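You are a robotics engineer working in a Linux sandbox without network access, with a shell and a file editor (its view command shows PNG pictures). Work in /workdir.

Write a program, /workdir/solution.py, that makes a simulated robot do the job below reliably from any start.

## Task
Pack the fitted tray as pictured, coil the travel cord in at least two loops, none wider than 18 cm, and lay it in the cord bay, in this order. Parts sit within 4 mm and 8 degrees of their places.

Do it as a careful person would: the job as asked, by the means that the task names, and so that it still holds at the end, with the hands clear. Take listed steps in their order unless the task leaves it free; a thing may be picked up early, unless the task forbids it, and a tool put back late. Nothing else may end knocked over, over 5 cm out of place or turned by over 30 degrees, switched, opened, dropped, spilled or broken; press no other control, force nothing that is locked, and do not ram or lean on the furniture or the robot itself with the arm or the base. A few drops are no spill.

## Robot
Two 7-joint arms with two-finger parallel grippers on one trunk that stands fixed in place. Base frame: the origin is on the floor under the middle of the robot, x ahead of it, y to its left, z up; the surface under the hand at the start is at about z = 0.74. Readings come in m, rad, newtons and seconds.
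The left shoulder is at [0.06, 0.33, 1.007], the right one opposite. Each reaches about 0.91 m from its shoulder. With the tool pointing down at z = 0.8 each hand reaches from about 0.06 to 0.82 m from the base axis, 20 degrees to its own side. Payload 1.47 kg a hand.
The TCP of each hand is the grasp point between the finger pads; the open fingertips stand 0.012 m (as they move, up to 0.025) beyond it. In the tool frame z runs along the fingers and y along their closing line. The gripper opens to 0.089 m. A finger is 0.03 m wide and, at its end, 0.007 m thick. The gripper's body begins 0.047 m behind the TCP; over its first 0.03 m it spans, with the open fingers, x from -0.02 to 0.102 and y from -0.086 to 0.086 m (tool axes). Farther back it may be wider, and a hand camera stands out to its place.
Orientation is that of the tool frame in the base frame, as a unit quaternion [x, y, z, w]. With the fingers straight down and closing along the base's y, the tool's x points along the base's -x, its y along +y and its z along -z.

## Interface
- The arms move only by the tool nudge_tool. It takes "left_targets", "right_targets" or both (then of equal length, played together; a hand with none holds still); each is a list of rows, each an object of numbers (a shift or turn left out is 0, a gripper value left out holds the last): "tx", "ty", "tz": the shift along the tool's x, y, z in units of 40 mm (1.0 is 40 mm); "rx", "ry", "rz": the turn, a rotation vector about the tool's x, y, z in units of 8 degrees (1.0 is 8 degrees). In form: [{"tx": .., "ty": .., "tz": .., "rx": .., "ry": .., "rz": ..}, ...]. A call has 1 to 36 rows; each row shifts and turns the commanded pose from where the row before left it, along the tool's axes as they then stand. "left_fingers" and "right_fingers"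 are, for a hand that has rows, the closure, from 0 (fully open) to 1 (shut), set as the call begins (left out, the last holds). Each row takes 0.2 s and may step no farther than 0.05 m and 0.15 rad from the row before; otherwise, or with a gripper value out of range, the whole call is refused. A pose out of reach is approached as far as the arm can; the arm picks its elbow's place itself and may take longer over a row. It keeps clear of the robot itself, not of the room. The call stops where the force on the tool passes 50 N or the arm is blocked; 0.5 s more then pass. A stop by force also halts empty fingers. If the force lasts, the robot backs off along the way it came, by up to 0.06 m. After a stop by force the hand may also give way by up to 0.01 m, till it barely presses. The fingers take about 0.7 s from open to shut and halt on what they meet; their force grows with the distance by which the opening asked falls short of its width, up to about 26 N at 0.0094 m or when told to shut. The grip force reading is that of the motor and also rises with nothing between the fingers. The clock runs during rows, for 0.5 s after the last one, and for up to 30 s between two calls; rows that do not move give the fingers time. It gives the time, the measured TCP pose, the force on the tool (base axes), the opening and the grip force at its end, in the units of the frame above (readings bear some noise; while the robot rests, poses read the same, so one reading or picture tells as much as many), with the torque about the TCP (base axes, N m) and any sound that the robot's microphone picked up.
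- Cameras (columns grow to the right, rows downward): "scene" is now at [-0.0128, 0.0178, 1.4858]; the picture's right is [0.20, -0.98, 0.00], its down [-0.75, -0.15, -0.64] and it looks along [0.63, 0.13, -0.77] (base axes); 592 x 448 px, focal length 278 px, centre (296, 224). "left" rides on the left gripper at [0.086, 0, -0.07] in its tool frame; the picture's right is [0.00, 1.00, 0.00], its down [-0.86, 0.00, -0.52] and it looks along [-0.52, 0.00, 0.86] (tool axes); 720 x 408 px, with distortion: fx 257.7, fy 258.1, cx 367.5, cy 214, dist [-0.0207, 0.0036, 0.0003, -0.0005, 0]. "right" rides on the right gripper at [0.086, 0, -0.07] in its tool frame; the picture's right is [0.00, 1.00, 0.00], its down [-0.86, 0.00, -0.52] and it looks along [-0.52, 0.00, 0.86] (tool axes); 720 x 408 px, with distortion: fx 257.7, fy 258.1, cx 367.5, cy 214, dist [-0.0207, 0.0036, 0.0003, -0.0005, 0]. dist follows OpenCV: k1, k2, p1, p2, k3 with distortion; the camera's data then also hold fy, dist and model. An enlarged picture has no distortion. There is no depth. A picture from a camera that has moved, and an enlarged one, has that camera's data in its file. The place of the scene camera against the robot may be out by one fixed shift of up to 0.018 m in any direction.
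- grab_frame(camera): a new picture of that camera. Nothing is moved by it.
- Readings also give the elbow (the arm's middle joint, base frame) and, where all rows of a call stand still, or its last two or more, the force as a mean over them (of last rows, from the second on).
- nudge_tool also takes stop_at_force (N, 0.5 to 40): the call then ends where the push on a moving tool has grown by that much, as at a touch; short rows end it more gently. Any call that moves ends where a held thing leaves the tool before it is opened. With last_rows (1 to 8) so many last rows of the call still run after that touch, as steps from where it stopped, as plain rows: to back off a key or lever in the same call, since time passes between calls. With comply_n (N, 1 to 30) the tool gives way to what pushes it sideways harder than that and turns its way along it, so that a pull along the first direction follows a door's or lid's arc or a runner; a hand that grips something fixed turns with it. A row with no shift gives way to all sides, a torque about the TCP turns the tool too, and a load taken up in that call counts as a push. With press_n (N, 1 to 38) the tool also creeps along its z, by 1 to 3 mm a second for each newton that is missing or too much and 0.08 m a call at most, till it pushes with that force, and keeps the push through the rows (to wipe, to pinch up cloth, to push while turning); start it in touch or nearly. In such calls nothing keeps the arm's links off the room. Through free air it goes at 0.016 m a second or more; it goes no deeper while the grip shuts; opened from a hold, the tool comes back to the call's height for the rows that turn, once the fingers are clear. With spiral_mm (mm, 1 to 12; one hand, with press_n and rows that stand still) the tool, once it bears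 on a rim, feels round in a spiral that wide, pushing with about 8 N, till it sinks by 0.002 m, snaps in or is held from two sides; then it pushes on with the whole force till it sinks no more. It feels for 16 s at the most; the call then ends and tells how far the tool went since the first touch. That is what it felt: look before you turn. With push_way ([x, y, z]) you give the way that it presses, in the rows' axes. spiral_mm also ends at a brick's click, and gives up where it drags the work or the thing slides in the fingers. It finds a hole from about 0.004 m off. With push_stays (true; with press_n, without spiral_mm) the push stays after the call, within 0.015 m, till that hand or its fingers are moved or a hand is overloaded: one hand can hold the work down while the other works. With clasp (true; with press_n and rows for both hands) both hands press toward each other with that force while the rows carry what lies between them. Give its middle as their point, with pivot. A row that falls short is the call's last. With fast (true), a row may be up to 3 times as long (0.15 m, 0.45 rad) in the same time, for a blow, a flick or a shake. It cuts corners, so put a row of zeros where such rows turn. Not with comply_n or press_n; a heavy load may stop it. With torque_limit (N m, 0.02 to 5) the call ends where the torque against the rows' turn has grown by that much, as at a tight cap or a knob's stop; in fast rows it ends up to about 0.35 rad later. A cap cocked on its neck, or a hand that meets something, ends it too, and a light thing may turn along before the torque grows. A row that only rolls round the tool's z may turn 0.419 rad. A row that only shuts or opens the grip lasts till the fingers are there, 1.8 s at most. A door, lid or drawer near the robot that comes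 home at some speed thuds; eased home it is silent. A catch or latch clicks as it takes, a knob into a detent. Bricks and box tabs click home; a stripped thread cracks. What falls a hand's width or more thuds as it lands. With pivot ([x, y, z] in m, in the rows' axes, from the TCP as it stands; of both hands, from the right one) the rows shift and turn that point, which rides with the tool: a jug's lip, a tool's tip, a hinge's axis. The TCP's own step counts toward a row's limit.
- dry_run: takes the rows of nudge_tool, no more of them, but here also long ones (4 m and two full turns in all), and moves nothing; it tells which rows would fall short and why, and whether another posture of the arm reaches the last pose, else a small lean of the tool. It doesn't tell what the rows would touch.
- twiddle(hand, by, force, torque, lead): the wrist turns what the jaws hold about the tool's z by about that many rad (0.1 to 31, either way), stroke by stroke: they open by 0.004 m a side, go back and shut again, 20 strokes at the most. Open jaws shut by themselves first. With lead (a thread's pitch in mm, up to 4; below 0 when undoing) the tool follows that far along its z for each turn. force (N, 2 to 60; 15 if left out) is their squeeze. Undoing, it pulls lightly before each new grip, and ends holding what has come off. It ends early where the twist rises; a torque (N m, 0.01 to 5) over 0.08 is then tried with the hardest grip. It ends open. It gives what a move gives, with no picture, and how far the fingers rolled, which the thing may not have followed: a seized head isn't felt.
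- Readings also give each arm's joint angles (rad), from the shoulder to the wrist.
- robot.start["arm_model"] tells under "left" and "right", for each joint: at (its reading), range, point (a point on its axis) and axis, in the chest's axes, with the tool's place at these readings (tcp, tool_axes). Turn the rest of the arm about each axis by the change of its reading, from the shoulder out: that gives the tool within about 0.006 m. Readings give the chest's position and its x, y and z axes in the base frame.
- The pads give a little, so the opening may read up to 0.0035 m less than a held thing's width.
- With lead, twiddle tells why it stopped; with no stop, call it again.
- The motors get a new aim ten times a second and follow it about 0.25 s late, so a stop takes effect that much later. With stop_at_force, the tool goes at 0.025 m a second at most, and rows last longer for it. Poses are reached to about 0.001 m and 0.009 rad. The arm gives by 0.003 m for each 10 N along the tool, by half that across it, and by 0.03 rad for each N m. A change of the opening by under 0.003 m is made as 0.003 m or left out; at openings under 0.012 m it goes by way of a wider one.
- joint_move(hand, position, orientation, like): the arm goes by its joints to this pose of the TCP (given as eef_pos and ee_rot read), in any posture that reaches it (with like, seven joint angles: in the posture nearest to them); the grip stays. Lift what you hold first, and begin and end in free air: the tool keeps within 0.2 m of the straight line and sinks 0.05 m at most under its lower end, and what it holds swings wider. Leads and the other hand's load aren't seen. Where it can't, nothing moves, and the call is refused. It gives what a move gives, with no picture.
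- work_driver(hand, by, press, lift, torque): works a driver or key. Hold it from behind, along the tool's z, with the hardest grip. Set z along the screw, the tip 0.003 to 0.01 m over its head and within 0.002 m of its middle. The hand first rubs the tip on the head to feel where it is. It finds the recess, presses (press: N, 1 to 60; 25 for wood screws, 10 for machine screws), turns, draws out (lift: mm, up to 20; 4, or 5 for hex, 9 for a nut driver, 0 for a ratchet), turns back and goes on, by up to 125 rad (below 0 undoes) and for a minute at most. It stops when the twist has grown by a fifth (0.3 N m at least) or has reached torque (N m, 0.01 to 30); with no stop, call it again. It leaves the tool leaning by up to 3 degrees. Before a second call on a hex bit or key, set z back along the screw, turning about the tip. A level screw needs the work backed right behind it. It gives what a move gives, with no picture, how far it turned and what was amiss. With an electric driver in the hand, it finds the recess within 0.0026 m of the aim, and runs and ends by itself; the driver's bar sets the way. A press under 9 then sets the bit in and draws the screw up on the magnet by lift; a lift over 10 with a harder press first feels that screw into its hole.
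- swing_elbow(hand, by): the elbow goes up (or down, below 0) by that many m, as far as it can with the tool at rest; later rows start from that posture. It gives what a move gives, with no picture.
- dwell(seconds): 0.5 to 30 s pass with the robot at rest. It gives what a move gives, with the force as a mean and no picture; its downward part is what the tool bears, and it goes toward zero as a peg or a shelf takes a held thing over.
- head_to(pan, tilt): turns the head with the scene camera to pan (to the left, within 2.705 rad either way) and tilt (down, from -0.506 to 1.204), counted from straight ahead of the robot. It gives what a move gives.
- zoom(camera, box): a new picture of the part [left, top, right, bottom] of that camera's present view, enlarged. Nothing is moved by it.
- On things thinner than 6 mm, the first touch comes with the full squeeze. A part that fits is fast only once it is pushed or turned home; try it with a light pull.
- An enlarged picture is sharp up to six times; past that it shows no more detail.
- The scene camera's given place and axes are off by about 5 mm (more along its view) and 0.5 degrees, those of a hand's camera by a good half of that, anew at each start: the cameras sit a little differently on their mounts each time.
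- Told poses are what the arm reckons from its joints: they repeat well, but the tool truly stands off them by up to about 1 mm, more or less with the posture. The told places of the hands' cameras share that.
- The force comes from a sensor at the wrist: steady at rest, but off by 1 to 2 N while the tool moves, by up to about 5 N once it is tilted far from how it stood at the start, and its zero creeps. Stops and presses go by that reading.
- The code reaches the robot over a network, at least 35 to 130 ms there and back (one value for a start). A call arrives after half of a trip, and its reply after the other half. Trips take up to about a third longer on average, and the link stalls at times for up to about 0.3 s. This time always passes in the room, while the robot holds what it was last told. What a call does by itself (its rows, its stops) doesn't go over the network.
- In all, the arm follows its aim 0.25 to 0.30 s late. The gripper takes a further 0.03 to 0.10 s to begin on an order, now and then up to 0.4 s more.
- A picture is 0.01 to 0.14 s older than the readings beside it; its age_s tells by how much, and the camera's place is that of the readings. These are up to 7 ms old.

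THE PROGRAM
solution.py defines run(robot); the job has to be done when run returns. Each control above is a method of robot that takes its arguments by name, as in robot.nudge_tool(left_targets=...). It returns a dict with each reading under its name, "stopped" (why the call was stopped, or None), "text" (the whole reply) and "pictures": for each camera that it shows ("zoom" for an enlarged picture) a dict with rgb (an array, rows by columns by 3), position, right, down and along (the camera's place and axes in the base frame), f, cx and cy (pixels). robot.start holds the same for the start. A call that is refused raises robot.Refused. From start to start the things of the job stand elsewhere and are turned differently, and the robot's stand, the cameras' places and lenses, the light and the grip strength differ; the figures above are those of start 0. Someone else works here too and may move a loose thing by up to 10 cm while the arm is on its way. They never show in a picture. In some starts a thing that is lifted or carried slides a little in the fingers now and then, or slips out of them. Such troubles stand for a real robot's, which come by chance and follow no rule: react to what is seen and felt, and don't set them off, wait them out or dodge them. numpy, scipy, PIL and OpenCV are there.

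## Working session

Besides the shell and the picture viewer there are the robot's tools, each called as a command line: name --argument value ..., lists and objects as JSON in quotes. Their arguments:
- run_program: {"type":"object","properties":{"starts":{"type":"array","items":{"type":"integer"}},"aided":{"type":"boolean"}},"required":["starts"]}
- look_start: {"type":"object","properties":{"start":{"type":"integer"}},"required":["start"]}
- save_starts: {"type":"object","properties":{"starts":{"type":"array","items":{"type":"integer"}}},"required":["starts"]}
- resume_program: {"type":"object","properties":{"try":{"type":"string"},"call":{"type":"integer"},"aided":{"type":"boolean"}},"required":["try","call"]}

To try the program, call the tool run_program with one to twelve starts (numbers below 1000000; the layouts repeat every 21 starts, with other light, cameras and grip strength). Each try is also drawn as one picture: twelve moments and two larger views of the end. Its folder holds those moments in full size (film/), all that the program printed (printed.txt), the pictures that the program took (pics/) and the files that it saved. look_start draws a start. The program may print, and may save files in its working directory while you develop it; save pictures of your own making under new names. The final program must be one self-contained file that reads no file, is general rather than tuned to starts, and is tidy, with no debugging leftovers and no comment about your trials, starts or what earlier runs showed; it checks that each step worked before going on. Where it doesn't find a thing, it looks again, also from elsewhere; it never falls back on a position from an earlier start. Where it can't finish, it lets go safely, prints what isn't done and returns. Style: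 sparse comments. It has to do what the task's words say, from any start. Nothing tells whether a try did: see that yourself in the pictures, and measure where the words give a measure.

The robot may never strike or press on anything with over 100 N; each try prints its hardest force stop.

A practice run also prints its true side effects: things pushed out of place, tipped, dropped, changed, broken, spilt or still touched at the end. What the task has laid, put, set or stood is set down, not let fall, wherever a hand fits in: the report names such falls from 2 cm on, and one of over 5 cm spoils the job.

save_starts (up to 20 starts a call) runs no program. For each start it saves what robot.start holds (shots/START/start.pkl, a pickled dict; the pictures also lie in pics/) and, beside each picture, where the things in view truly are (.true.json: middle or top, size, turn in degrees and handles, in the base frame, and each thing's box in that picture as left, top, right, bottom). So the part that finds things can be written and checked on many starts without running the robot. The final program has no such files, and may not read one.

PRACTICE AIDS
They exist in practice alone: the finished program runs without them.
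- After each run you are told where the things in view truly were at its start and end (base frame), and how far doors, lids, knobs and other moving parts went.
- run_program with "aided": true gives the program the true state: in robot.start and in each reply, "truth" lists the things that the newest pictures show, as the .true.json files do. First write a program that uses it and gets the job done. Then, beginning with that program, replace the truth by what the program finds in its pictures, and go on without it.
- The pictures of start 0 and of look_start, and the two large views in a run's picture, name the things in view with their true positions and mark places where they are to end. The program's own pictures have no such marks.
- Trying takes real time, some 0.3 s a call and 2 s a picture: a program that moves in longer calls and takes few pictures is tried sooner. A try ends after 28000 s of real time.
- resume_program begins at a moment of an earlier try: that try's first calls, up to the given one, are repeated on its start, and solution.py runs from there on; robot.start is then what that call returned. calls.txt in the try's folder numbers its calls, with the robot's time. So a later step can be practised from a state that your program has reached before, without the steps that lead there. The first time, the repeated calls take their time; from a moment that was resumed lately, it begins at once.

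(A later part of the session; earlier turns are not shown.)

```bash
cd /workdir; cat dev/src/57_look.py dev/src/58_pack.py
```

```text
# ---------------------------------------------------------------- surveying the table

ORDER = ["diffuser", "nozzle", "adapter", "spray", "cap", "brush", "dryer"]
LEFT_TRAY = [((-0.06, 0.05, 0.27), (-0.02, 0.02), -100), ((-0.06, -0.06, 0.27), (-0.02, -0.02), 70)]
LEFT_SIDE = [((-0.05, 0.2, 0.3), (0.05, 0.35), 30), ((0.1, 0.25, 0.3), (0.08, 0.35), 20)]
RIGHT_TRAY = [((-0.06, -0.05, 0.27), (-0.02, -0.02), 100), ((-0.1, -0.02, 0.3), (-0.05, -0.02), 0),
              ((-0.08, -0.12, 0.3), (-0.03, -0.1), -70)]
RIGHT_SIDE = [((-0.06, -0.25, 0.35), (-0.02, -0.33), -70), ((-0.18, -0.37, 0.33), (-0.16, -0.37), 0),
              ((0.14, -0.34, 0.33), (0.16, -0.34), 0), ((-0.02, -0.55, 0.35), (0.0, -0.42), 90)]
FRONT = [((-0.22, -0.1, 0.33), (-0.22, -0.05), 80), ((-0.25, 0.06, 0.33), (-0.22, 0.1), 80)]
ROUND = [((-0.08, 0.07, 0.24), (0, 0), -20), ((-0.08, -0.09, 0.24), (0, 0), 25)]
FOUND = 0.44


class Surveyor(Bench):
    """Knows where things are."""

    def survey(self):
        room = self.room
        self.park(self.right)
        for eye in ((0.55, 0.09, 1.17), (0.52, -0.02, 1.2), (0.45, 0.2, 1.2), (0.6, 0.12, 1.12)):
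            first = self.glance(self.left, vec(*eye), vec(eye[0] + 0.03, eye[1], TABLE), 0)
            tray = spot_tray(first) if first else None
            if tray is not None:
                break
        else:
            raise Trouble("the tray is nowhere to be seen")
        tray, _ = fit_tray([first], tray)
        left = [first] + self.tour(self.left, tray, LEFT_TRAY)
        beside = self.tour(self.left, tray, LEFT_SIDE)
        right = self.tour(self.right, tray, RIGHT_TRAY)
        loose = self.tour(self.right, tray, RIGHT_SIDE)
        views = left + beside + right + loose
        hands = [self.left] * len(left + beside) + [self.right] * len(right + loose)
        room.tray, share = fit_tray(views, tray, hands=hands)
        log("tray", room.tray, round(share, 2))  #D
        for hand in self.hands:
            own = [view for view, owner in zip(views, hands) if owner is hand]
            hand.tint = table_tint(own, room.tray)
            for view in own:
                view.tint = hand.tint
        room.carve(views, ~room.walls)
        room.find_walls()
        for name in ORDER:
            self.search(name, beside if name == "dryer" else loose)
            room.forget(name)

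    def spots(self, views):
        """Where something might rest within these views."""
        spots = box_points(np.arange(0.25, 1.05, 0.005), np.arange(-0.7, 0.6, 0.005), [TABLE])
        inside = [np.abs(view.project(spots) / view.rgb.shape[1::-1] - 0.5).max(1) < 0.48 for view in views]
        spots = spots[(np.sum(inside, 0) >= min(2, len(views))) & (Relief(self.room.walls * TALL).at(spots) == 0)]
        spots[self.room.on_tray(spots), 2] = FLOOR
        return spots

    def search(self, name, views):
        """Look for a part anywhere in these views."""
        spots = self.spots(views)
        for other, T in self.room.parts.items():
            if other != name:
                spots = spots[np.linalg.norm(spots[:, :2] - T[:2, 3], axis=1) > 0.02]
        T, score = find(name, views, spots) if len(spots) else (None, 0)
        log("search", name, None if T is None else T[:3, 3], round(score, 2))  #D
        self.room.parts.pop(name, None)
        if score > FOUND:
            self.room.parts[name] = T
        return score > FOUND

    def others(self, name):
        return [piece for other, T in self.room.parts.items() if other != name for piece in placed(other, T)]

    def confirm(self, name, views):
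        """Fit a part anew near where it was last seen."""
        if name not in self.room.parts:
            return False
        T = self.room.parts[name]
        spread = vec(0.004, 0.004, 0, 0, 0, 0.1 * (name in PERIODS))
        above = RING_TOP if np.linalg.norm((T - self.place(name))[:2, 3]) < 0.01 else 0
        starts = [frame(shift, np.eye(3)) @ T for shift in np.r_[[vec(0, 0, 0)], box_points((-0.003, 0.003), (-0.003, 0.003), [0])]]
        fit, score = best_fit(name, starts, views, spread, (4, 2.5, 1.5, 1.5), above=above)
        colour = likeness(name, fit, views)
        log("confirm", name, (fit - T)[:3, 3] * 1000, round(np.degrees(rotvec(fit[:3, :3] @ T[:3, :3].T)[2]), 1), round(colour, 2), round(score / (colour + 1e-9), 2))  #D
        there = colour > 0.2 and score > 0.55 * colour
        if there:
            self.room.parts[name] = fit
        return there

    def place(self, name):
        """The pose in which a part belongs."""
        x, y, z, yaw = PLACES[name]
        T = frame(from_tray(self.room.tray, vec(x, y, TABLE + z)), yawed(self.room.tray[2] + np.radians(yaw)))
        if name == "cap" and "spray" in self.room.parts:
            T[:2, 3] = self.room.parts["spray"][:2, 3]
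        return T

    def refit_tray(self, views, hidden):
        tray, share = fit_tray(views, self.room.tray, hidden, reaches=(3.9, 3, 2, 1.5))
        log("refit tray", (tray - self.room.tray) * 1000, round(share, 2))  #D
        if share > 0.55:
            self.room.tray = tray

    def beside_tray(self, points):
        return to_tray(self.room.tray, points)[..., 1] < -TRAY_HALF[1]

    def review_loose(self):
        """Look again at everything to the right of the tray."""
        room = self.room
        views = self.tour(self.right, room.tray, RIGHT_SIDE)
        room.carve(views, self.beside_tray(CELLS))
        for name in [name for name, T in room.parts.items() if self.beside_tray(T[:3, 3])]:
            if self.confirm(name, views) or self.search(name, views):
                room.forget(name)

    def locate(self, name):
        """The present pose of a part, from new pictures."""
        room = self.room
        if name in room.parts and self.beside_tray(room.parts[name][:3, 3]):
            self.review_loose()
        elif name in room.parts:
            middle = moved(room.parts[name], np.concatenate(SHAPES[name]).mean(0))
            on_tray = room.on_tray(middle)
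            hand = self.left if middle[1] > room.tray[1] else self.right
            views = self.tour(hand, middle, ROUND, 0.25) if on_tray or middle[1] < room.tray[1] + 0.2 else self.tour(hand, room.tray, LEFT_SIDE)
            if on_tray:
                self.refit_tray(views, self.others(None))
            if not self.confirm(name, views):
                self.search(name, views)
        for hand, stops in ((self.right, RIGHT_TRAY), (self.right, RIGHT_SIDE), (self.left, LEFT_SIDE), (self.right, FRONT)):
            if name not in room.parts and self.search(name, self.tour(hand, room.tray, stops)):
                room.forget(name)
        if name not in room.parts:
            raise Trouble(f"the {name} is nowhere to be seen")
        return room.parts[name]


# ---------------------------------------------------------------- packing

PLACES = {  # x, y, height and yaw in the tray's frame
    "diffuser": (0.010, 0.048, 0.005, 0), "nozzle": (0.090, 0.150, 0.005, 90), "adapter": (0.090, 0.085, 0.005, 90),
    "spray": (0.090, 0.028, 0.005, 0), "cap": (0.090, 0.028, 0.0543, 0), "brush": (0.085, -0.096, 0.005, -90),
    "dryer": (-0.1106, 0.139, 0.041, 0)}
BAY = vec(-0.039, -0.098, FLOOR)
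BAY_HALF = vec(0.080, 0.084)
HOVER = 0.06
DRYER_DETOUR = vec((-0.125, 0.27, 0.81), (-0.245, 0.19, 0.81), (-0.245, -0.06, 0.81))  # draws its cord off the tray
OPENING = 0.013
FEELING = np.r_[[vec(0, 0, 0)], 0.003 * yawed(np.arange(6) * np.pi / 3)[:, :, 0]]
ANY = range(0, 360, 12)
HOLDS = {  # headings of the hand on the upright part, the width gripped, and how low the fingers go
    "diffuser": [(ANY, 0.051, 0.037)],
    "nozzle": [((90, 270), 0.056, 0.028)],
    "adapter": [((0, 180), 0.032, 0.027), ((90, 270), 0.038, 0.027)],
    "spray": [(ANY, 0.028, 0.022)],
    "cap": [(ANY, 0.028, 0.004)],
}
ROUGH_HOLDS = {"nozzle": [(ANY, 0.056, 0.003)], "adapter": [(ANY, 0.048, 0.012)]}  # good enough to fetch it
Plan = collections.namedtuple("Plan", "cost hand grip width goal twist")


def grips(name, rough):
    """Tool poses in the part's own frame, the widths gripped and what each costs."""
    def grip(pad, R, width, depth, cost):
        return frame(pad - R[:, 2] * (tip_depth(width) - depth), R), width, cost

    def across(pad, yaws, rolls, width, depth):
        return [grip(pad, aim(yaw, pitch) @ turn([roll, 0, 0]), width, depth - 0.011 * abs(roll), 2 * abs(roll) + abs(pitch))
                for yaw in yaws for pitch in np.radians([-12, 0, 12]) for roll in np.radians(rolls)]

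    def upright(holds, extra):
        return [grip(UP * (low + 0.009 * np.cos(pitch) + 0.015 * abs(np.sin(pitch))) - short * yawed(yaw)[:, 0],
                     aim(yaw, pitch), width, 0.009, extra + 2 * pitch ** 2 + 200 * short)
                for yaws, width, low in holds for yaw in np.radians(yaws) for pitch in np.radians([-15, -8, *range(0, 61, 6)])
                for short in ((0, 0.005) if pitch > 0.7 else (0,))]

    if name == "dryer":
        ways = across(vec(0.054, 0, 0) + 0.058 * HANDLE_WAY, [heading(HANDLE_WAY)], range(-16, 17, 4), 0.0357, 0.011)
    elif name == "brush":
        ways = across(vec(-0.015, 0, 0.0155), (0, np.pi), range(-36, 37, 4), 0.016, 0.009)
    else:
        ways = upright(HOLDS[name], 0) + upright(ROUGH_HOLDS.get(name, []) if rough else [], 0.7)
    return [np.array(column) for column in zip(*ways)]


def effort(hand, relief, poses, gaps):
    """The cost of working at these tool poses (infinite if out of reach or too tight), and the turn of the wrist."""
    cost, wound = np.full(len(poses), np.inf), np.zeros(len(poses))
    for gap in np.unique(gaps):
        i = np.flatnonzero((gaps == gap) & (poses[:, 2, 2] < -0.3) & hand.chain.near_enough(poses[:, :3, 3], poses[:, :3, :3]))
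        i = i[relief.hand(poses[i, :3, 3], poses[i, :3, :3], gap, 0.004) > 0.0012]
        if not len(i):
            continue
        p, R = poses[i, :3, 3], poses[i, :3, :3]
        tight = sum(relief.hand(p - 0.015 * R[:, :, 2], R, gap, r) < 0.002 for r in (0.008, 0.016, 0.028))
        q, miss = hand.chain.inverse(p + 0.002 * outward(hand, p), R)
        miss += hand.chain.inverse(p + HOVER * UP, R, q, 16)[1]
        stretch = np.minimum(hand.chain.inverse(p + 0.02 * outward(hand, p), R, q, 16)[1], 0.02)
        fine = (miss < 0.001) & (np.abs(q[:, 6]) < 2.75) & (relief.arm(hand.chain.forward(q)[2]) > 0)
        cost[i] = np.where(fine, 0.3 * tight + 80 * stretch + 0.02 * q[:, 6] ** 2 + 0.3 * q[:, 4] ** 2, np.inf)
        wound[i] = np.sign(hand.chain.axes[0, 2]) * (q[:, 0] + q[:, 2] - q[:, 6])
    return cost, wound


class Packer(Surveyor):
    """Picks the parts up and sets them down."""

    cord_trails = True

    def plans(self, name, T, goal, twists, rough=False):
        """Ways to take a part from T to the goal, turned there by one of the twists; the best first."""
        relief, (G, widths, costs) = self.room.relief(name), grips(name, rough)
        found = []
        for hand in self.hands:
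            take, before = effort(hand, relief, T @ G, widths + OPENING)
            best = np.argsort(take + costs)[:min(np.isfinite(take).sum(), 60)]
            for twist in twists if len(best) else ():
                end = goal @ frame(0, yawed(twist))
                leave, after = effort(hand, relief, end @ G[best], widths[best] + 0.008)
                spin = rotvec(end[:3, :3] @ T[:3, :3].T)[2]
                spin = after - before[best] + wrap(spin - after + before[best])
                total = take[best] + costs[best] + leave + 0.1 * spin ** 2
                found += [Plan(c, hand, G[i], widths[i], end, s) for c, i, s in zip(total, best, spin) if np.isfinite(c)]
        return sorted(found, key=lambda plan: plan.cost)

    def route(self, name, plan, start, end):
        """Tool poses that carry the part as low as may be between two tool poses, or None."""
        relief, hand, a, b = self.room.relief(name), plan.hand, start[:3, 3], end[:3, 3]
        load = moved(np.linalg.inv(plan.grip), np.concatenate(SHAPES[name])[::2])
        spin = plan.twist + wrap(rotvec(end[:3, :3] @ start[:3, :3].T)[2] - plan.twist)
        tilt = rotvec(yawed(-spin) @ end[:3, :3] @ start[:3, :3].T)
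        lines = [[a, a + at * (b - a) + bow * unit(np.cross(UP, b - a)), b]
                 for bow in (0, 0.04, -0.04, 0.08, -0.08, 0.13, -0.13) for at in (0.3, 0.5, 0.7)]
        if name == "dryer" and self.cord_trails:
            lines = [[a, *from_tray(self.room.tray, DRYER_DETOUR), b]]
        ways = []
        for line in lines:
            p = resample(np.array(line), 0.015)
            u = np.linspace(0, 1, len(p))
            R = yawed(spin * u) @ turn(np.outer(np.minimum(3 * u, 1), tilt)) @ start[:3, :3]
            need = 0.012 - np.minimum(relief.above(p, R, load, 0.012), relief.hand(p, R, plan.width, 0.012))
            lift = maximum_filter1d(need.clip(0.015), 5)
            ways.append((lift.mean() + lift.max() + 0.003 * len(p), p + np.outer(lift, UP), R))
        for _, p, R in sorted(ways, key=lambda way: way[0])[:8]:
            q, miss = hand.chain.inverse(p, R)
            if p[:, 2].max() < 1.0 and miss.max() < 0.001 and relief.arm(hand.chain.forward(q)[2]).min() > 0:
                return list(zip(p, R))
        return None

    def workable(self, name, T, plans):
        return next((plan for plan in plans[:12] if self.route(name, plan, T @ plan.grip, plan.goal @ plan.grip)), None)

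    def plan(self, name, T):
        """How to bring a part to its place, or else to the cord bay for a better grip."""
        place = self.place(name)
        twists = np.arange(0, 2 * np.pi, PERIODS.get(name, np.pi / 12))
        plan = self.workable(name, T, self.plans(name, T, place, twists))
        staged = np.linalg.norm(to_tray(self.room.tray, T[:3, 3]) - BAY) < 0.02
        if plan and (plan.cost < 1.5 or staged or name == "dryer"):
            return plan
        options = [plan] if plan else []
        for yaw in np.arange(0, PERIODS.get(name, 0.1), np.pi / 6):
            stop = frame(from_tray(self.room.tray, BAY), yawed(yaw))
            onward = self.plans(name, stop, place, twists)
            if onward:
                options += [way._replace(cost=way.cost + 0.5 * onward[0].cost) for way in self.plans(name, T, stop, twists, True)]
        plan = self.workable(name, T, sorted(options, key=lambda way: way.cost))
        if not plan:
            raise Trouble(f"the {name} cannot be reached")
        return plan

    def seated(self, name):
        T, place = self.room.parts[name], self.place(name)
        middle = np.concatenate(SHAPES[name]).mean(0)
        off = moved(T, middle) - moved(place, middle)
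        twist = wrap(rotvec(T[:3, :3] @ place[:3, :3].T)[2], PERIODS[name]) if name in PERIODS else 0
        log("seated?", name, off * 1000, round(np.degrees(twist), 1))  #D
        return np.linalg.norm(off) < 0.0045 and abs(twist) < np.radians(7)

    def pick(self, name, plan):
        """Close the hand on the part; gives the part's pose in the tool's axes."""
        hand, parts = plan.hand, self.room.parts
        tool, before = parts[name] @ plan.grip, parts[name]
        self.go(hand, tool[:3, 3] + HOVER * UP, tool[:3, :3])
        hand.fingers(plan.width + OPENING)
        middle = moved(parts[name], np.concatenate(SHAPES[name]).mean(0))
        if not self.confirm(name, [hand.look(middle, 0.2)]) or np.abs(parts[name] - before)[:3, 3].max() > 0.006:
            raise Trouble(f"the {name} has been moved")
        tool = parts[name] @ plan.grip
        p, R = tool[:3, 3], tool[:3, :3]
        near = p - 0.015 * R[:, 2]
        hand.move(vec(*near[:2], hand.p[2]), R)
        if hand.follow([(near, R), (p, R)], stop_at_force=6):
            hand.move(hand.p + HOVER * UP)
            raise Trouble(f"the fingers met something beside the {name}")
        hand.fingers(0)
        log("gripped", name, hand.side, round(hand.gap, 4), plan.width, (hand.p - p) * 1000, hand.read("gripper_force"))  #D
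        if not 0.62 * plan.width < hand.gap < plan.width + 0.004:
            self.release(hand, plan.width + OPENING)
            raise Trouble(f"the grip on the {name} is wrong")
        held = np.linalg.solve(frame(hand.p, hand.R), parts[name])
        held[1, 3] = np.linalg.inv(plan.grip)[1, 3]
        return held

    def release(self, hand, gap):
        hand.fingers(gap)
        back = hand.p - 0.015 * hand.R[:, 2]
        hand.follow([(back, hand.R), (back + (HOVER - 0.015) * UP, hand.R)])

    def in_hand(self, name, hand, held):
        """The held part's pose in the tool's axes as the camera sees it, and the score."""
        tool = frame(hand.p, hand.R)
        view = hand.look(moved(tool @ held, np.concatenate(SHAPES[name]).mean(0)), 0.16)
        T, score = best_fit(name, [tool @ held], [view], vec(0.004, 0.001, 0.004, 0, 0.1, 0), (5, 3, 2, 1.5, 1.5), about=tool)
        return np.linalg.solve(tool, T), score

    def carry(self, name, hand, poses, **options):
        """Move with a part in the hand, and notice if it is lost."""
        gap, held = hand.gap, np.linalg.solve(frame(hand.p, hand.R), self.room.parts[name])
        stop = hand.follow(poses, **options)
        self.room.parts[name] = frame(hand.p, hand.R) @ held
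        if hand.gap < 0.5 * gap or "left the tool" in (stop or ""):
            log("LOST", name, stop, hand.gap, self.room.parts[name][:3, 3])  #D
            self.room.parts[name] = self.resting(name, self.room.parts[name])
            hand.move(hand.p + HOVER * UP)
            raise Trouble(f"the {name} slipped out of the fingers")
        return stop

    def resting(self, name, T):
        """Where a part would stand if it came straight down."""
        ground = FLOOR if self.room.on_tray(T[:3, 3]) else TABLE
        return frame(vec(*T[:2, 3], ground), yawed(heading(T[:3, 0]))) @ POSTURES.get(name, np.eye(4))

    def set_down(self, name, plan, held):
        """Lower the part by touch; where it bears on a rim, try a little to the side."""
        hand, tool = plan.hand, plan.goal @ np.linalg.inv(held)
        p, R, high = tool[:3, 3], tool[:3, :3], []
        for shift in [*FEELING, None]:
            at = p + (FEELING[np.argmin(np.array(high) - 0.002 * (np.arange(len(high)) == 0))] if shift is None else shift)
            self.carry(name, hand, [(vec(*at[:2], max(hand.p[2] + 0.004 * bool(high), p[2] + 0.02)), R), (at + 0.02 * UP, R)], stop_at_force=6)
            self.carry(name, hand, [(at - 0.004 * UP, R)], step=0.002, stop_at_force=4)
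            high.append(hand.p[2] - p[2])
            log("down", (hand.p - p) * 1000, hand.read("wrist_force"))  #D
            if high[-1] < 0.0055:
                break
        if name == "cap" and plan.goal[2, 3] > RIM:
            for force in (16, 24):
                self.carry(name, hand, [(hand.p - 0.012 * UP, R)], step=0.001, stop_at_force=force)
                log("push", force, (hand.p - p) * 1000, hand.read("wrist_force"))  #D
                if hand.p[2] - p[2] < high[-1] - 0.0011:
                    break
            hand.move(vec(*at[:2], hand.p[2] + 0.0005), R)

    def transfer(self, name, plan):
        hand, parts = plan.hand, self.room.parts
        held = self.pick(name, plan)
        first, score = self.in_hand(name, hand, held)
        log("first", (first - held)[:3, 3] * 1000, np.degrees(rotvec(first[:3, :3] @ held[:3, :3].T)), round(score, 2))  #D
        route = self.route(name, plan, frame(hand.p, hand.R), plan.goal @ np.linalg.inv(held))
        if route is None:
            self.release(hand, plan.width + OPENING)
            raise Trouble(f"there is no way for the {name}")
        stop = self.carry(name, hand, route[:1] + route[1::2] + route[-1:])
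        log("carried", stop, "lift", round(max(p[2] for p, _ in route) - route[0][0][2], 3), round(hand.gap, 4), hand.read("wrist_force"))  #D
        second, score = self.in_hand(name, hand, first)
        log("second", (second - first)[:3, 3] * 1000, np.degrees(rotvec(second[:3, :3] @ first[:3, :3].T)), round(score, 2))  #D
        slide = second @ np.linalg.inv(first)
        if np.abs(second - first)[:3, 3].max() > 0.0035 or np.linalg.norm(rotvec(slide[:3, :3])) > 0.08:
            held = slide @ held
        self.set_down(name, plan, held)
        self.cord_trails &= name != "dryer"
        parts[name] = plan.goal
        self.release(hand, plan.width + 0.008)

    def pack(self, name):
        for _ in range(7):
            try:
                T = self.locate(name)
                if self.seated(name):
                    return
                plan = self.plan(name, T)
                log("plan", name, plan.hand.side, round(plan.cost, 2), "tilt", round(np.degrees(np.arccos(-0.9999 * (T @ plan.grip)[2, 2]))), "spin", round(np.degrees(plan.twist)), plan.goal[:3, 3])  #D
                self.transfer(name, plan)
            except Trouble as trouble:
                print(trouble)
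        raise Trouble(f"the {name} is not in its place")
```

```bash
cd /workdir; cat dev/src/40_parts.py dev/src/45_find.py dev/src/50_room.py
```

```text
# ---------------------------------------------------------------- the parts

def loft(levels, a, b=None, power=2.0, corners=40):
    """Convex pieces between rounded sections along z, from millimetres."""
    angle = np.arange(corners) * 2 * np.pi / corners
    circle = np.c_[np.cos(angle), np.sin(angle)]
    sections = [np.c_[np.sign(circle) * np.abs(circle) ** (2 / e) * [x, y], np.full(corners, z)] / 1000
                for z, x, y, e in np.broadcast(levels, a, a if b is None else b, power)]
    return [np.r_[low, high] for low, high in zip(sections, sections[1:])]


def laid(pieces, way, at=(0, 0, 0)):
    """The same pieces with their z along a level direction."""
    axes = np.array([np.cross(UP, way), UP, way])
    return [piece @ axes + at for piece in pieces]


HANDLE_WAY = yawed(np.radians(-101.3))[:, 0]
SHAPES = {
    "diffuser": loft([0, 13, 18, 28.5, 36.5, 56], [40, 40, 37, 29.2, 25.5, 25.5]),
    "nozzle": loft([0, 15.5, 27.7, 35.6, 44.4, 54], [25.5, 25.5, 27.2, 27.6, 28, 28],
                   [25.5, 25.5, 20, 15.5, 10.4, 7.5], [2, 2, 2.3, 2.55, 2.7, 3]),
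    "adapter": loft([0, 38.5], 19, 16, 12) + loft([38.5, 40], [19, 17.8], [16, 14.8], 12),
    "spray": loft([0, 49.3], 14) + loft([49.3, 58], 10.3) + loft([58, 69.7], 5.6),
    "cap": loft([0, 22.6, 24], [14, 14, 12.55]),
    "brush": laid(loft([-75, -71, 7], [5, 8, 8]) + loft([7, 73], 15.7), vec(1, 0, 0), 0.0155 * UP),
    "dryer": laid(loft([0, 3, 10, 20, 32, 60, 80, 100, 120, 140, 162],
                       [8.5, 16.8, 24, 29.9, 34.5, 36.6, 33.6, 28.9, 25.1, 21.9, 20.7]), vec(1, 0, 0))
    + laid(loft([25, 52, 100, 119, 120, 136], [16.8, 17.8, 16.4, 13.1, 6.5, 5], [14, 14.8, 13.9, 12.7, 7.9, 4], 2.8),
           HANDLE_WAY, (0.054, 0, 0)),
    "plug": laid(loft([-34, -15.3, -13, 10.6, 13.3, 17.9], [5.4, 6.9, 9.6, 13.4, 16.9, 16.3],
                      [5.2, 7, 7.8, 9, 9, 9]), vec(1, 0, 0)),
}


def frame(p, R):
    T = np.eye(4)
    T[:3, :3], T[:3, 3] = R, p
    return T


def moved(T, points):
    return points @ T[:3, :3].T + T[:3, 3]


def placed(name, T):
    return [moved(T, piece) for piece in SHAPES[name]]


def outline(view, pieces, step):
    """Points that make up the silhouette of the pieces, and its outward normals in the picture."""
    hulls = []
    for piece in pieces:
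        uv = view.project(piece)
        ring = cv2.convexHull(uv.astype(np.float32), returnPoints=False)[:, 0]
        ring = np.r_[ring, ring[0]]
        sides = np.diff(uv[ring], axis=0)
        normals = unit(sides)[:, ::-1] * [1, -1]
        hulls.append((piece[ring], np.r_[0, np.linalg.norm(sides, axis=1).cumsum()], normals,
                      (uv[ring[1:]] * normals).sum(1)))
    points, ways = [], []
    for corners, length, normals, _ in hulls:
        s = np.arange(step / 2, length[-1], max(step, length[-1] / 400))
        points.append(np.array([np.interp(s, length, c) for c in corners.T]).T)
        ways.append(normals[np.searchsorted(length, s) - 1])
    points, ways = np.concatenate(points), np.concatenate(ways)
    beyond = view.project(points) + 0.6 * ways
    free = np.all([(beyond @ normals.T - level).max(1) > 0 for _, _, normals, level in hulls], 0)
    return points[free], ways[free]


def fit_shape(name, T, views, spread, reaches, about=None, hidden=(), above=0):
    """The pose near T at which the shape's silhouette meets the edges, and the share that does.

    spread: how far it may shift (m) and turn (rad) along the axes of the frame about; reaches in mm."""
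    about = frame(T[:3, 3], np.eye(3)) if about is None else about
    free = np.flatnonzero(spread)
    images = [masked(view, hidden) for view in views]
    inside = np.linalg.solve(about, T)

    def pose(x):
        change = np.zeros(6)
        change[free] = x
        return about @ frame(change[:3], turn(change[3:])) @ inside

    def gather(x, reach):
        marks, now = [], pose(x)
        for view, image in zip(views, images):
            scale = view.scale(now[:3, 3]) / 1000
            points, normals = outline(view, placed(name, now), max(2.5, 2 * scale))
            seen = np.isfinite(sample(image, view.project(points))[:, 0]) & (points[:, 2] > above)
            if seen.sum() > 5:
                uv, normals = view.project(points[seen]), normals[seen]
                offsets = find_edges(image, uv, normals, max(1.5, reach * scale))
                marks.append((view, moved(np.linalg.inv(now), points[seen]), uv + offsets[:, None] * normals,
                              normals / max(scale, 0.7)))
        return lambda y: np.concatenate([np.zeros(0)] + [
            ((view.project(moved(pose(y), points)) - uv) * normals).sum(1) for view, points, uv, normals in marks])

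    x, share = settle(np.zeros(len(free)), np.array(spread)[free], gather, reaches)
    return pose(x), share


# ---------------------------------------------------------------- finding the parts

# Logarithmic brightness, red/green and blue/green against the table, then the spread of each.
PAINTS = {
    "table": (-0.15, 0.0, 0.0, 0.3, 0.02, 0.02),
    "tray": (-0.15, 0.17, -0.22, 0.4, 0.03, 0.04),
    "grey": (-0.7, 0.06, -0.02, 0.3, 0.025, 0.02),
    "white": (0.0, 0.1, -0.07, 0.35, 0.028, 0.025),
    "black": (-1.7, 0.06, -0.04, 0.45, 0.08, 0.07),
    "pink": (-0.3, 0.5, 0.08, 0.45, 0.17, 0.07),
    "wood": (-0.7, 0.31, -0.32, 0.45, 0.07, 0.11),
    "blue": (-0.7, -0.26, 0.36, 0.4, 0.11, 0.12),
}
# The tray throws warm light on what stands in it.
WARMED = {"grey": vec(0, 0.075, -0.08), "white": vec(0, 0.04, -0.045), "black": vec(0, 0.11, -0.11)}
COATS = {
    "diffuser": ["black grey"] * 3 + ["black"] * 2,
    "nozzle": ["grey"] * 4 + ["grey black"],
    "adapter": ["white grey", "white"],
    "spray": ["pink white", "white", "white"],
    "cap": ["pink"] * 2,
    "brush": ["wood", "wood", "wood black"],
    "dryer": ["blue black"] * 3 + ["blue"] * 5 + ["blue black"] * 7,
    "plug": ["black"] * 5,
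}
POSTURES = {"dryer": frame(0.042 * UP, turn([0.24, 0.14, 0])), "plug": frame(0.009 * UP, np.eye(3))}
# The turn after which a part looks the same again; round parts have none.
PERIODS = {"nozzle": np.pi, "adapter": np.pi, "brush": 2 * np.pi, "dryer": 2 * np.pi, "plug": 2 * np.pi}


def tones(image):
    r, g, b = np.moveaxis(np.log(image + 6), -1, 0)
    return np.stack([(r + g + b) / 3, r - g, b - g], -1)


def table_tint(views, tray):
    """The colour of the table in one camera's pictures, taken round the front of the tray."""
    spots = from_tray(tray, box_points(np.arange(-0.3, 0.1, 0.01), np.arange(-0.35, 0.35, 0.01), [TABLE]))
    spots = spots[(np.abs(to_tray(tray, spots)[:, :2]) > TRAY_HALF + 0.04).any(1)]
    return np.nanmedian(np.concatenate([tones(sample(masked(view), view.project(spots))) for view in views]), 0)


def paints(view):
    """How likely each pixel shows each paint; NaN on the gripper."""
    if view.paints is None:
        tone = tones(view.rgb) - view.tint.astype(np.float32)
        free = ~view.gripper()
        ground = [tone[..., 0][free & (np.abs(tone[..., 1:] - PAINTS[name][1:3]).max(2) < 0.04)] - brighter
                  for name, brighter in (("table", 0), ("tray", 0.12))]
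        tone[..., 0] -= np.percentile(np.concatenate(ground + [np.zeros(200)]), 70)

        def fit(name, shift=0):
            middle, spread = np.float32(PAINTS[name]).reshape(2, 3)
            return (1 + (((tone - middle - np.float32(shift)) / spread) ** 2).sum(2) / 8) ** -5.5 / spread.prod()

        fits = {name: fit(name) for name in PAINTS}
        for name, shift in WARMED.items():
            fits[name] = 0.55 * fits[name] + 0.25 * fit(name, shift / 2) + 0.2 * fit(name, shift)
        total = np.where(free, sum(fits.values()) + 3, np.nan)
        view.paints = {name: fits[name] / total for name in fits}
    return view.paints


def coat(view, names):
    return sum(paints(view)[name] for name in names.split())


def average(values, axis=None, default=0.0):
    """Mean of the known values, drawn toward the default where there are hardly any."""
    return (np.nansum(values, axis) + 0.5 * default) / (np.isfinite(values).sum(axis) + 0.5)


def likeness(name, T, views):
    """How well the colours inside the silhouette suit the part, in the worse half of the views."""
    rates = []
    for view in views:
        best = np.full(view.rgb.shape[:2], -1, np.float32)
        for piece, names in zip(placed(name, T), COATS[name]):
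            mask = view.cover([piece.mean(0) + 0.9 * (piece - piece.mean(0))])
            best[mask] = np.maximum(best[mask], coat(view, names)[mask])
        if (best >= 0).sum() > 80:
            rates.append(best[best >= 0].mean())
    return np.mean(sorted(rates)[:len(rates) // 2 + 1]) if rates else 0.0


def guesses(name, views, spots, postures, count=4):
    """Likely poses of a part that lies in one of the postures at one of the spots, by colour alone."""
    inner, outer, images = [], [], []
    for piece, names in zip(SHAPES[name], COATS[name]):
        way = piece[2::10] - piece.mean(0)
        inner.append(piece.mean(0) + 0.7 * way)
        outer.append(piece[2::10] + 0.008 * unit(way))
        images.append([coat(view, names) for view in views])

    def rate(points, pictures):
        return average(np.array([sample(image, view.project(points)) for view, image in zip(views, pictures)]), 0, 0.3)

    core = len(inner) // 2
    rated = []
    for posture in postures:
        turned = frame(moved(posture, inner[core].mean(0)) * [-1, -1, 0], np.eye(3)) @ posture
        rough = rate(spots[:, None] + moved(turned, inner[core][::3]), images[core]).mean(1)
        near = spots[np.argsort(-rough)[:min(2500, (rough > 0.35).sum() + 1)], None]
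        score = np.mean([rate(near + moved(turned, a), pictures).mean(1) ** 2
                         - 0.6 * rate(near + moved(turned, b), pictures).mean(1) ** 2
                         for a, b, pictures in zip(inner, outer, images)], 0)
        rated += [(score[i], near[i, 0], turned) for i in np.argsort(-score)[:150]]
    picks = []
    for _, spot, turned in sorted(rated, key=lambda entry: -entry[0]):
        alike = [np.abs(turned[:2, :2] - other[:2, :2]).max() for at, other in picks if np.abs(spot - at).max() < 0.025]
        if len(picks) < count and len(alike) < 2 and min(alike, default=1) > 0.6:
            picks.append((spot, turned))
    return [frame(spot, np.eye(3)) @ turned for spot, turned in picks]


def best_fit(name, starts, views, spread, reaches, **options):
    """The best pose reached from several starts, and its score from 0 to 1."""
    fits = [fit_shape(name, T, views, spread, reaches, **options) for T in starts]
    return max([(T, share * likeness(name, T, views)) for T, share in fits], key=lambda fit: fit[1])


def find(name, views, spots):
    """The best pose of a part that rests at one of the spots, and its score."""
    rest = POSTURES.get(name, np.eye(4))
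    yaws = np.arange(0, PERIODS.get(name, 0.1), np.pi / 8 if name in ("nozzle", "adapter") else np.pi / 16)
    spread = vec(0.01, 0.01, 0, 0, 0, 0.3 * (name in PERIODS))
    starts = guesses(name, views, spots, [frame(0, yawed(yaw)) @ rest for yaw in yaws], 6 if name in PERIODS else 4)
    T, _ = best_fit(name, starts, views, spread, (7, 5, 3, 2))
    twists = {"nozzle": (0, -0.3, 0.3), "adapter": (0, np.pi / 2)}.get(name, (0,))
    for _ in range(2):
        starts = [frame(T[:3, 3] + shift, yawed(twist) @ T[:3, :3])
                  for twist in twists for shift in box_points((-0.002, 0.002), (-0.002, 0.002), [0])]
        T, score = best_fit(name, starts + [T], views, spread, (4, 2.5, 1.5, 1.5))
    return T, score


# ---------------------------------------------------------------- what stands in the way

CELL = 0.004
CORNER = vec(-0.3, -0.9)
CELLS = np.mgrid[0:400, 0:420, 0:1][..., 0].transpose(1, 2, 0) * CELL + [*CORNER, TABLE]
TALL = 2.0
TRAY_BLOCKS = [  # x from, x to, y from, y to and height in mm, in the tray's frame
    (-125, 125, -188, 188, 5), (-125, -121, -188, 188, 29), (121, 125, -188, 188, 29), (-125, 125, -188, -184, 29),
    (-125, 125, 184, 188, 29), (43, 47, -188, -8, 29), (-55, 47, -12, -8, 29), (-35, 55, 3, 93, 18),
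    (62, 118, 9, 180, 18), (71, 99, -37, -17, 24), (63, 106, -177, -105, 24), (21, 38, 109, 171, 43),
    (-33, -17, 98, 180, 43), (-118, -112, 125, 155, 43), (-98, -53, 30, 54, 43)]


def stamp(heights, pieces):
    """Raise a height map to the tops of these convex pieces."""
    for piece in pieces:
        hull = cv2.convexHull(((piece[:, :2] - CORNER)[:, ::-1] / CELL * 8).round().astype(np.int32))
        layer = cv2.fillConvexPoly(np.zeros_like(heights), hull, float(piece[:, 2].max()), shift=3)
        np.maximum(heights, layer, out=heights)
    return heights


def hand_points(gap):
    """Points on the fingers, and on the rest of the hand, in tool axes."""
    tip, half, across = tip_depth(gap), gap / 2, np.linspace(-0.014, 0.014, 5)
    fingers = np.r_[box_points(across, (half, half + 0.007), (tip, tip - 0.008, tip - 0.016)),
                    box_points(across, (half, half + 0.007, half + 0.014), np.arange(tip - 0.024, -0.035, -0.008))]
    body = np.concatenate([
        box_points((-0.018, 0, 0.018), np.linspace(0, 0.6 * half + 0.055, 5), (-0.047, -0.07)),
        box_points((0.04, 0.06, 0.08, 0.1), (0.01, 0.028), (-0.047, -0.07, -0.09)),
        (0.042 * yawed(np.linspace(0, np.pi, 7))[:, None, :, 0] - np.outer(np.arange(0.08, 0.2, 0.022), UP)).reshape(-1, 3)])
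    return [np.r_[points, points * [1, -1, 1]] for points in (fingers, body)]


class Relief:
    """A height map that tells how far things stay above it."""

    def __init__(self, heights):
        self.maps = {0: heights}

    def at(self, points, radius=0):
        if radius not in self.maps:
            self.maps[radius] = cv2.dilate(self.maps[0], disc(radius / CELL))
        i = np.clip(((points[..., :2] - CORNER) / CELL).round().astype(int), 0, np.array(CELLS.shape[:2]) - 1)
        return self.maps[radius][i[..., 0], i[..., 1]]

    def above(self, p, R, points, radius):
        points = p[..., None, :] + points @ np.swapaxes(R, -1, -2)
        return (points[..., 2] - self.at(points, radius)).min(-1)

    def hand(self, p, R, gap, radius):
        fingers, body = hand_points(gap)
        return np.minimum(self.above(p, R, fingers, radius), self.above(p, R, body, radius + 0.008) - 0.004)

    def arm(self, joints):
        elbow, wrist = joints[:, 3:4], np.concatenate([joints[:, 5:], (joints[:, 3:4] + joints[:, 5:6]) / 2], 1)
        return np.min([(points[..., 2] - self.at(points, r)).min(1) - r for points, r in ((elbow, 0.09), (wrist, 0.06))], 0)


class Room:
    """The tray, the parts, and a height map of everything else."""

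    def __init__(self):
        self.tray, self.parts = None, {}
        self.seen = np.full(CELLS.shape[:2], TABLE, np.float32)
        self.walls = np.zeros(CELLS.shape[:2], bool)

    def carve(self, views, where):
        """Keep standing only what hides the bare table in all of these views."""
        bare = [cv2.GaussianBlur(coat(view, "table"), (0, 0), 0.7) for view in views]
        cells = np.argwhere(where & (CELLS[..., 0] > self.tray[0] - 0.36) & ~self.walls & ~self.on_tray(CELLS, 0.006))
        for z in np.r_[np.arange(TABLE, 0.83, 0.005), np.arange(0.83, 1.0, 0.015), TALL]:
            points = CELLS[tuple(cells.T)] + (min(z, 1.0) - TABLE) * UP
            values = np.array([sample(image, view.project(points)) for view, image in zip(views, bare)])
            free = (values > 0.7).any(0)
            known = free | (np.isfinite(values).sum(0) >= 2) | (z > TABLE)
            self.seen[tuple(cells[known].T)] = z
            cells = cells[known & ~free]
            if not len(cells):
                break

    def on_tray(self, points, margin=0.0):
        return (np.abs(to_tray(self.tray, points)[..., :2]) < TRAY_HALF + margin).all(-1)

    def find_walls(self):
        x, y, _ = np.moveaxis(CELLS - [*self.tray[:2], 0], -1, 0)
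        tall = self.seen == TALL
        left = (tall[np.abs(x[:, 0] - 0.1) < 0.15].mean(0) > 0.85) & (y[0] > 0.3)
        back = (tall[:, np.abs(y[0] + 0.35) < 0.12].mean(1) > 0.85) & (x[:, 0] > 0.2)
        self.walls = (left.cumsum() > 0) | (back.cumsum() > 0)[:, None]

    def forget(self, name):
        """Take a known part out of the height map; its own shape stands for it."""
        if name in self.parts:
            footprint = stamp(np.zeros_like(self.seen), placed(name, self.parts[name]))
            self.seen[cv2.dilate(footprint, disc(8 if name == "dryer" else 3)) > 0] = TABLE

    def relief(self, without=None):
        heights = self.seen.copy()
        if self.tray is None:
            return Relief(heights)
        tall, run = heights == TALL, np.zeros_like(heights)
        for i in range(1, len(run)):
            run[i] = (run[i - 1] + CELL) * (heights[i] > TABLE + 0.05)
        behind = np.abs(CELLS[..., 1] - self.tray[1]) < 0.25
        leaning = TABLE + np.maximum(0.015 + 1.2 * run, 0.1 * ~behind)  # leaflets lean back
        heights[tall] = leaning[tall]
        heights[self.walls] = TALL
        stamp(heights, [from_tray(self.tray, box_points(b[:2], b[2:4], b[4:]) / 1000) + TABLE * UP for b in TRAY_BLOCKS])
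        for name, T in self.parts.items():
            if name != without:
                stamp(heights, placed(name, T))
        return Relief(heights)
```

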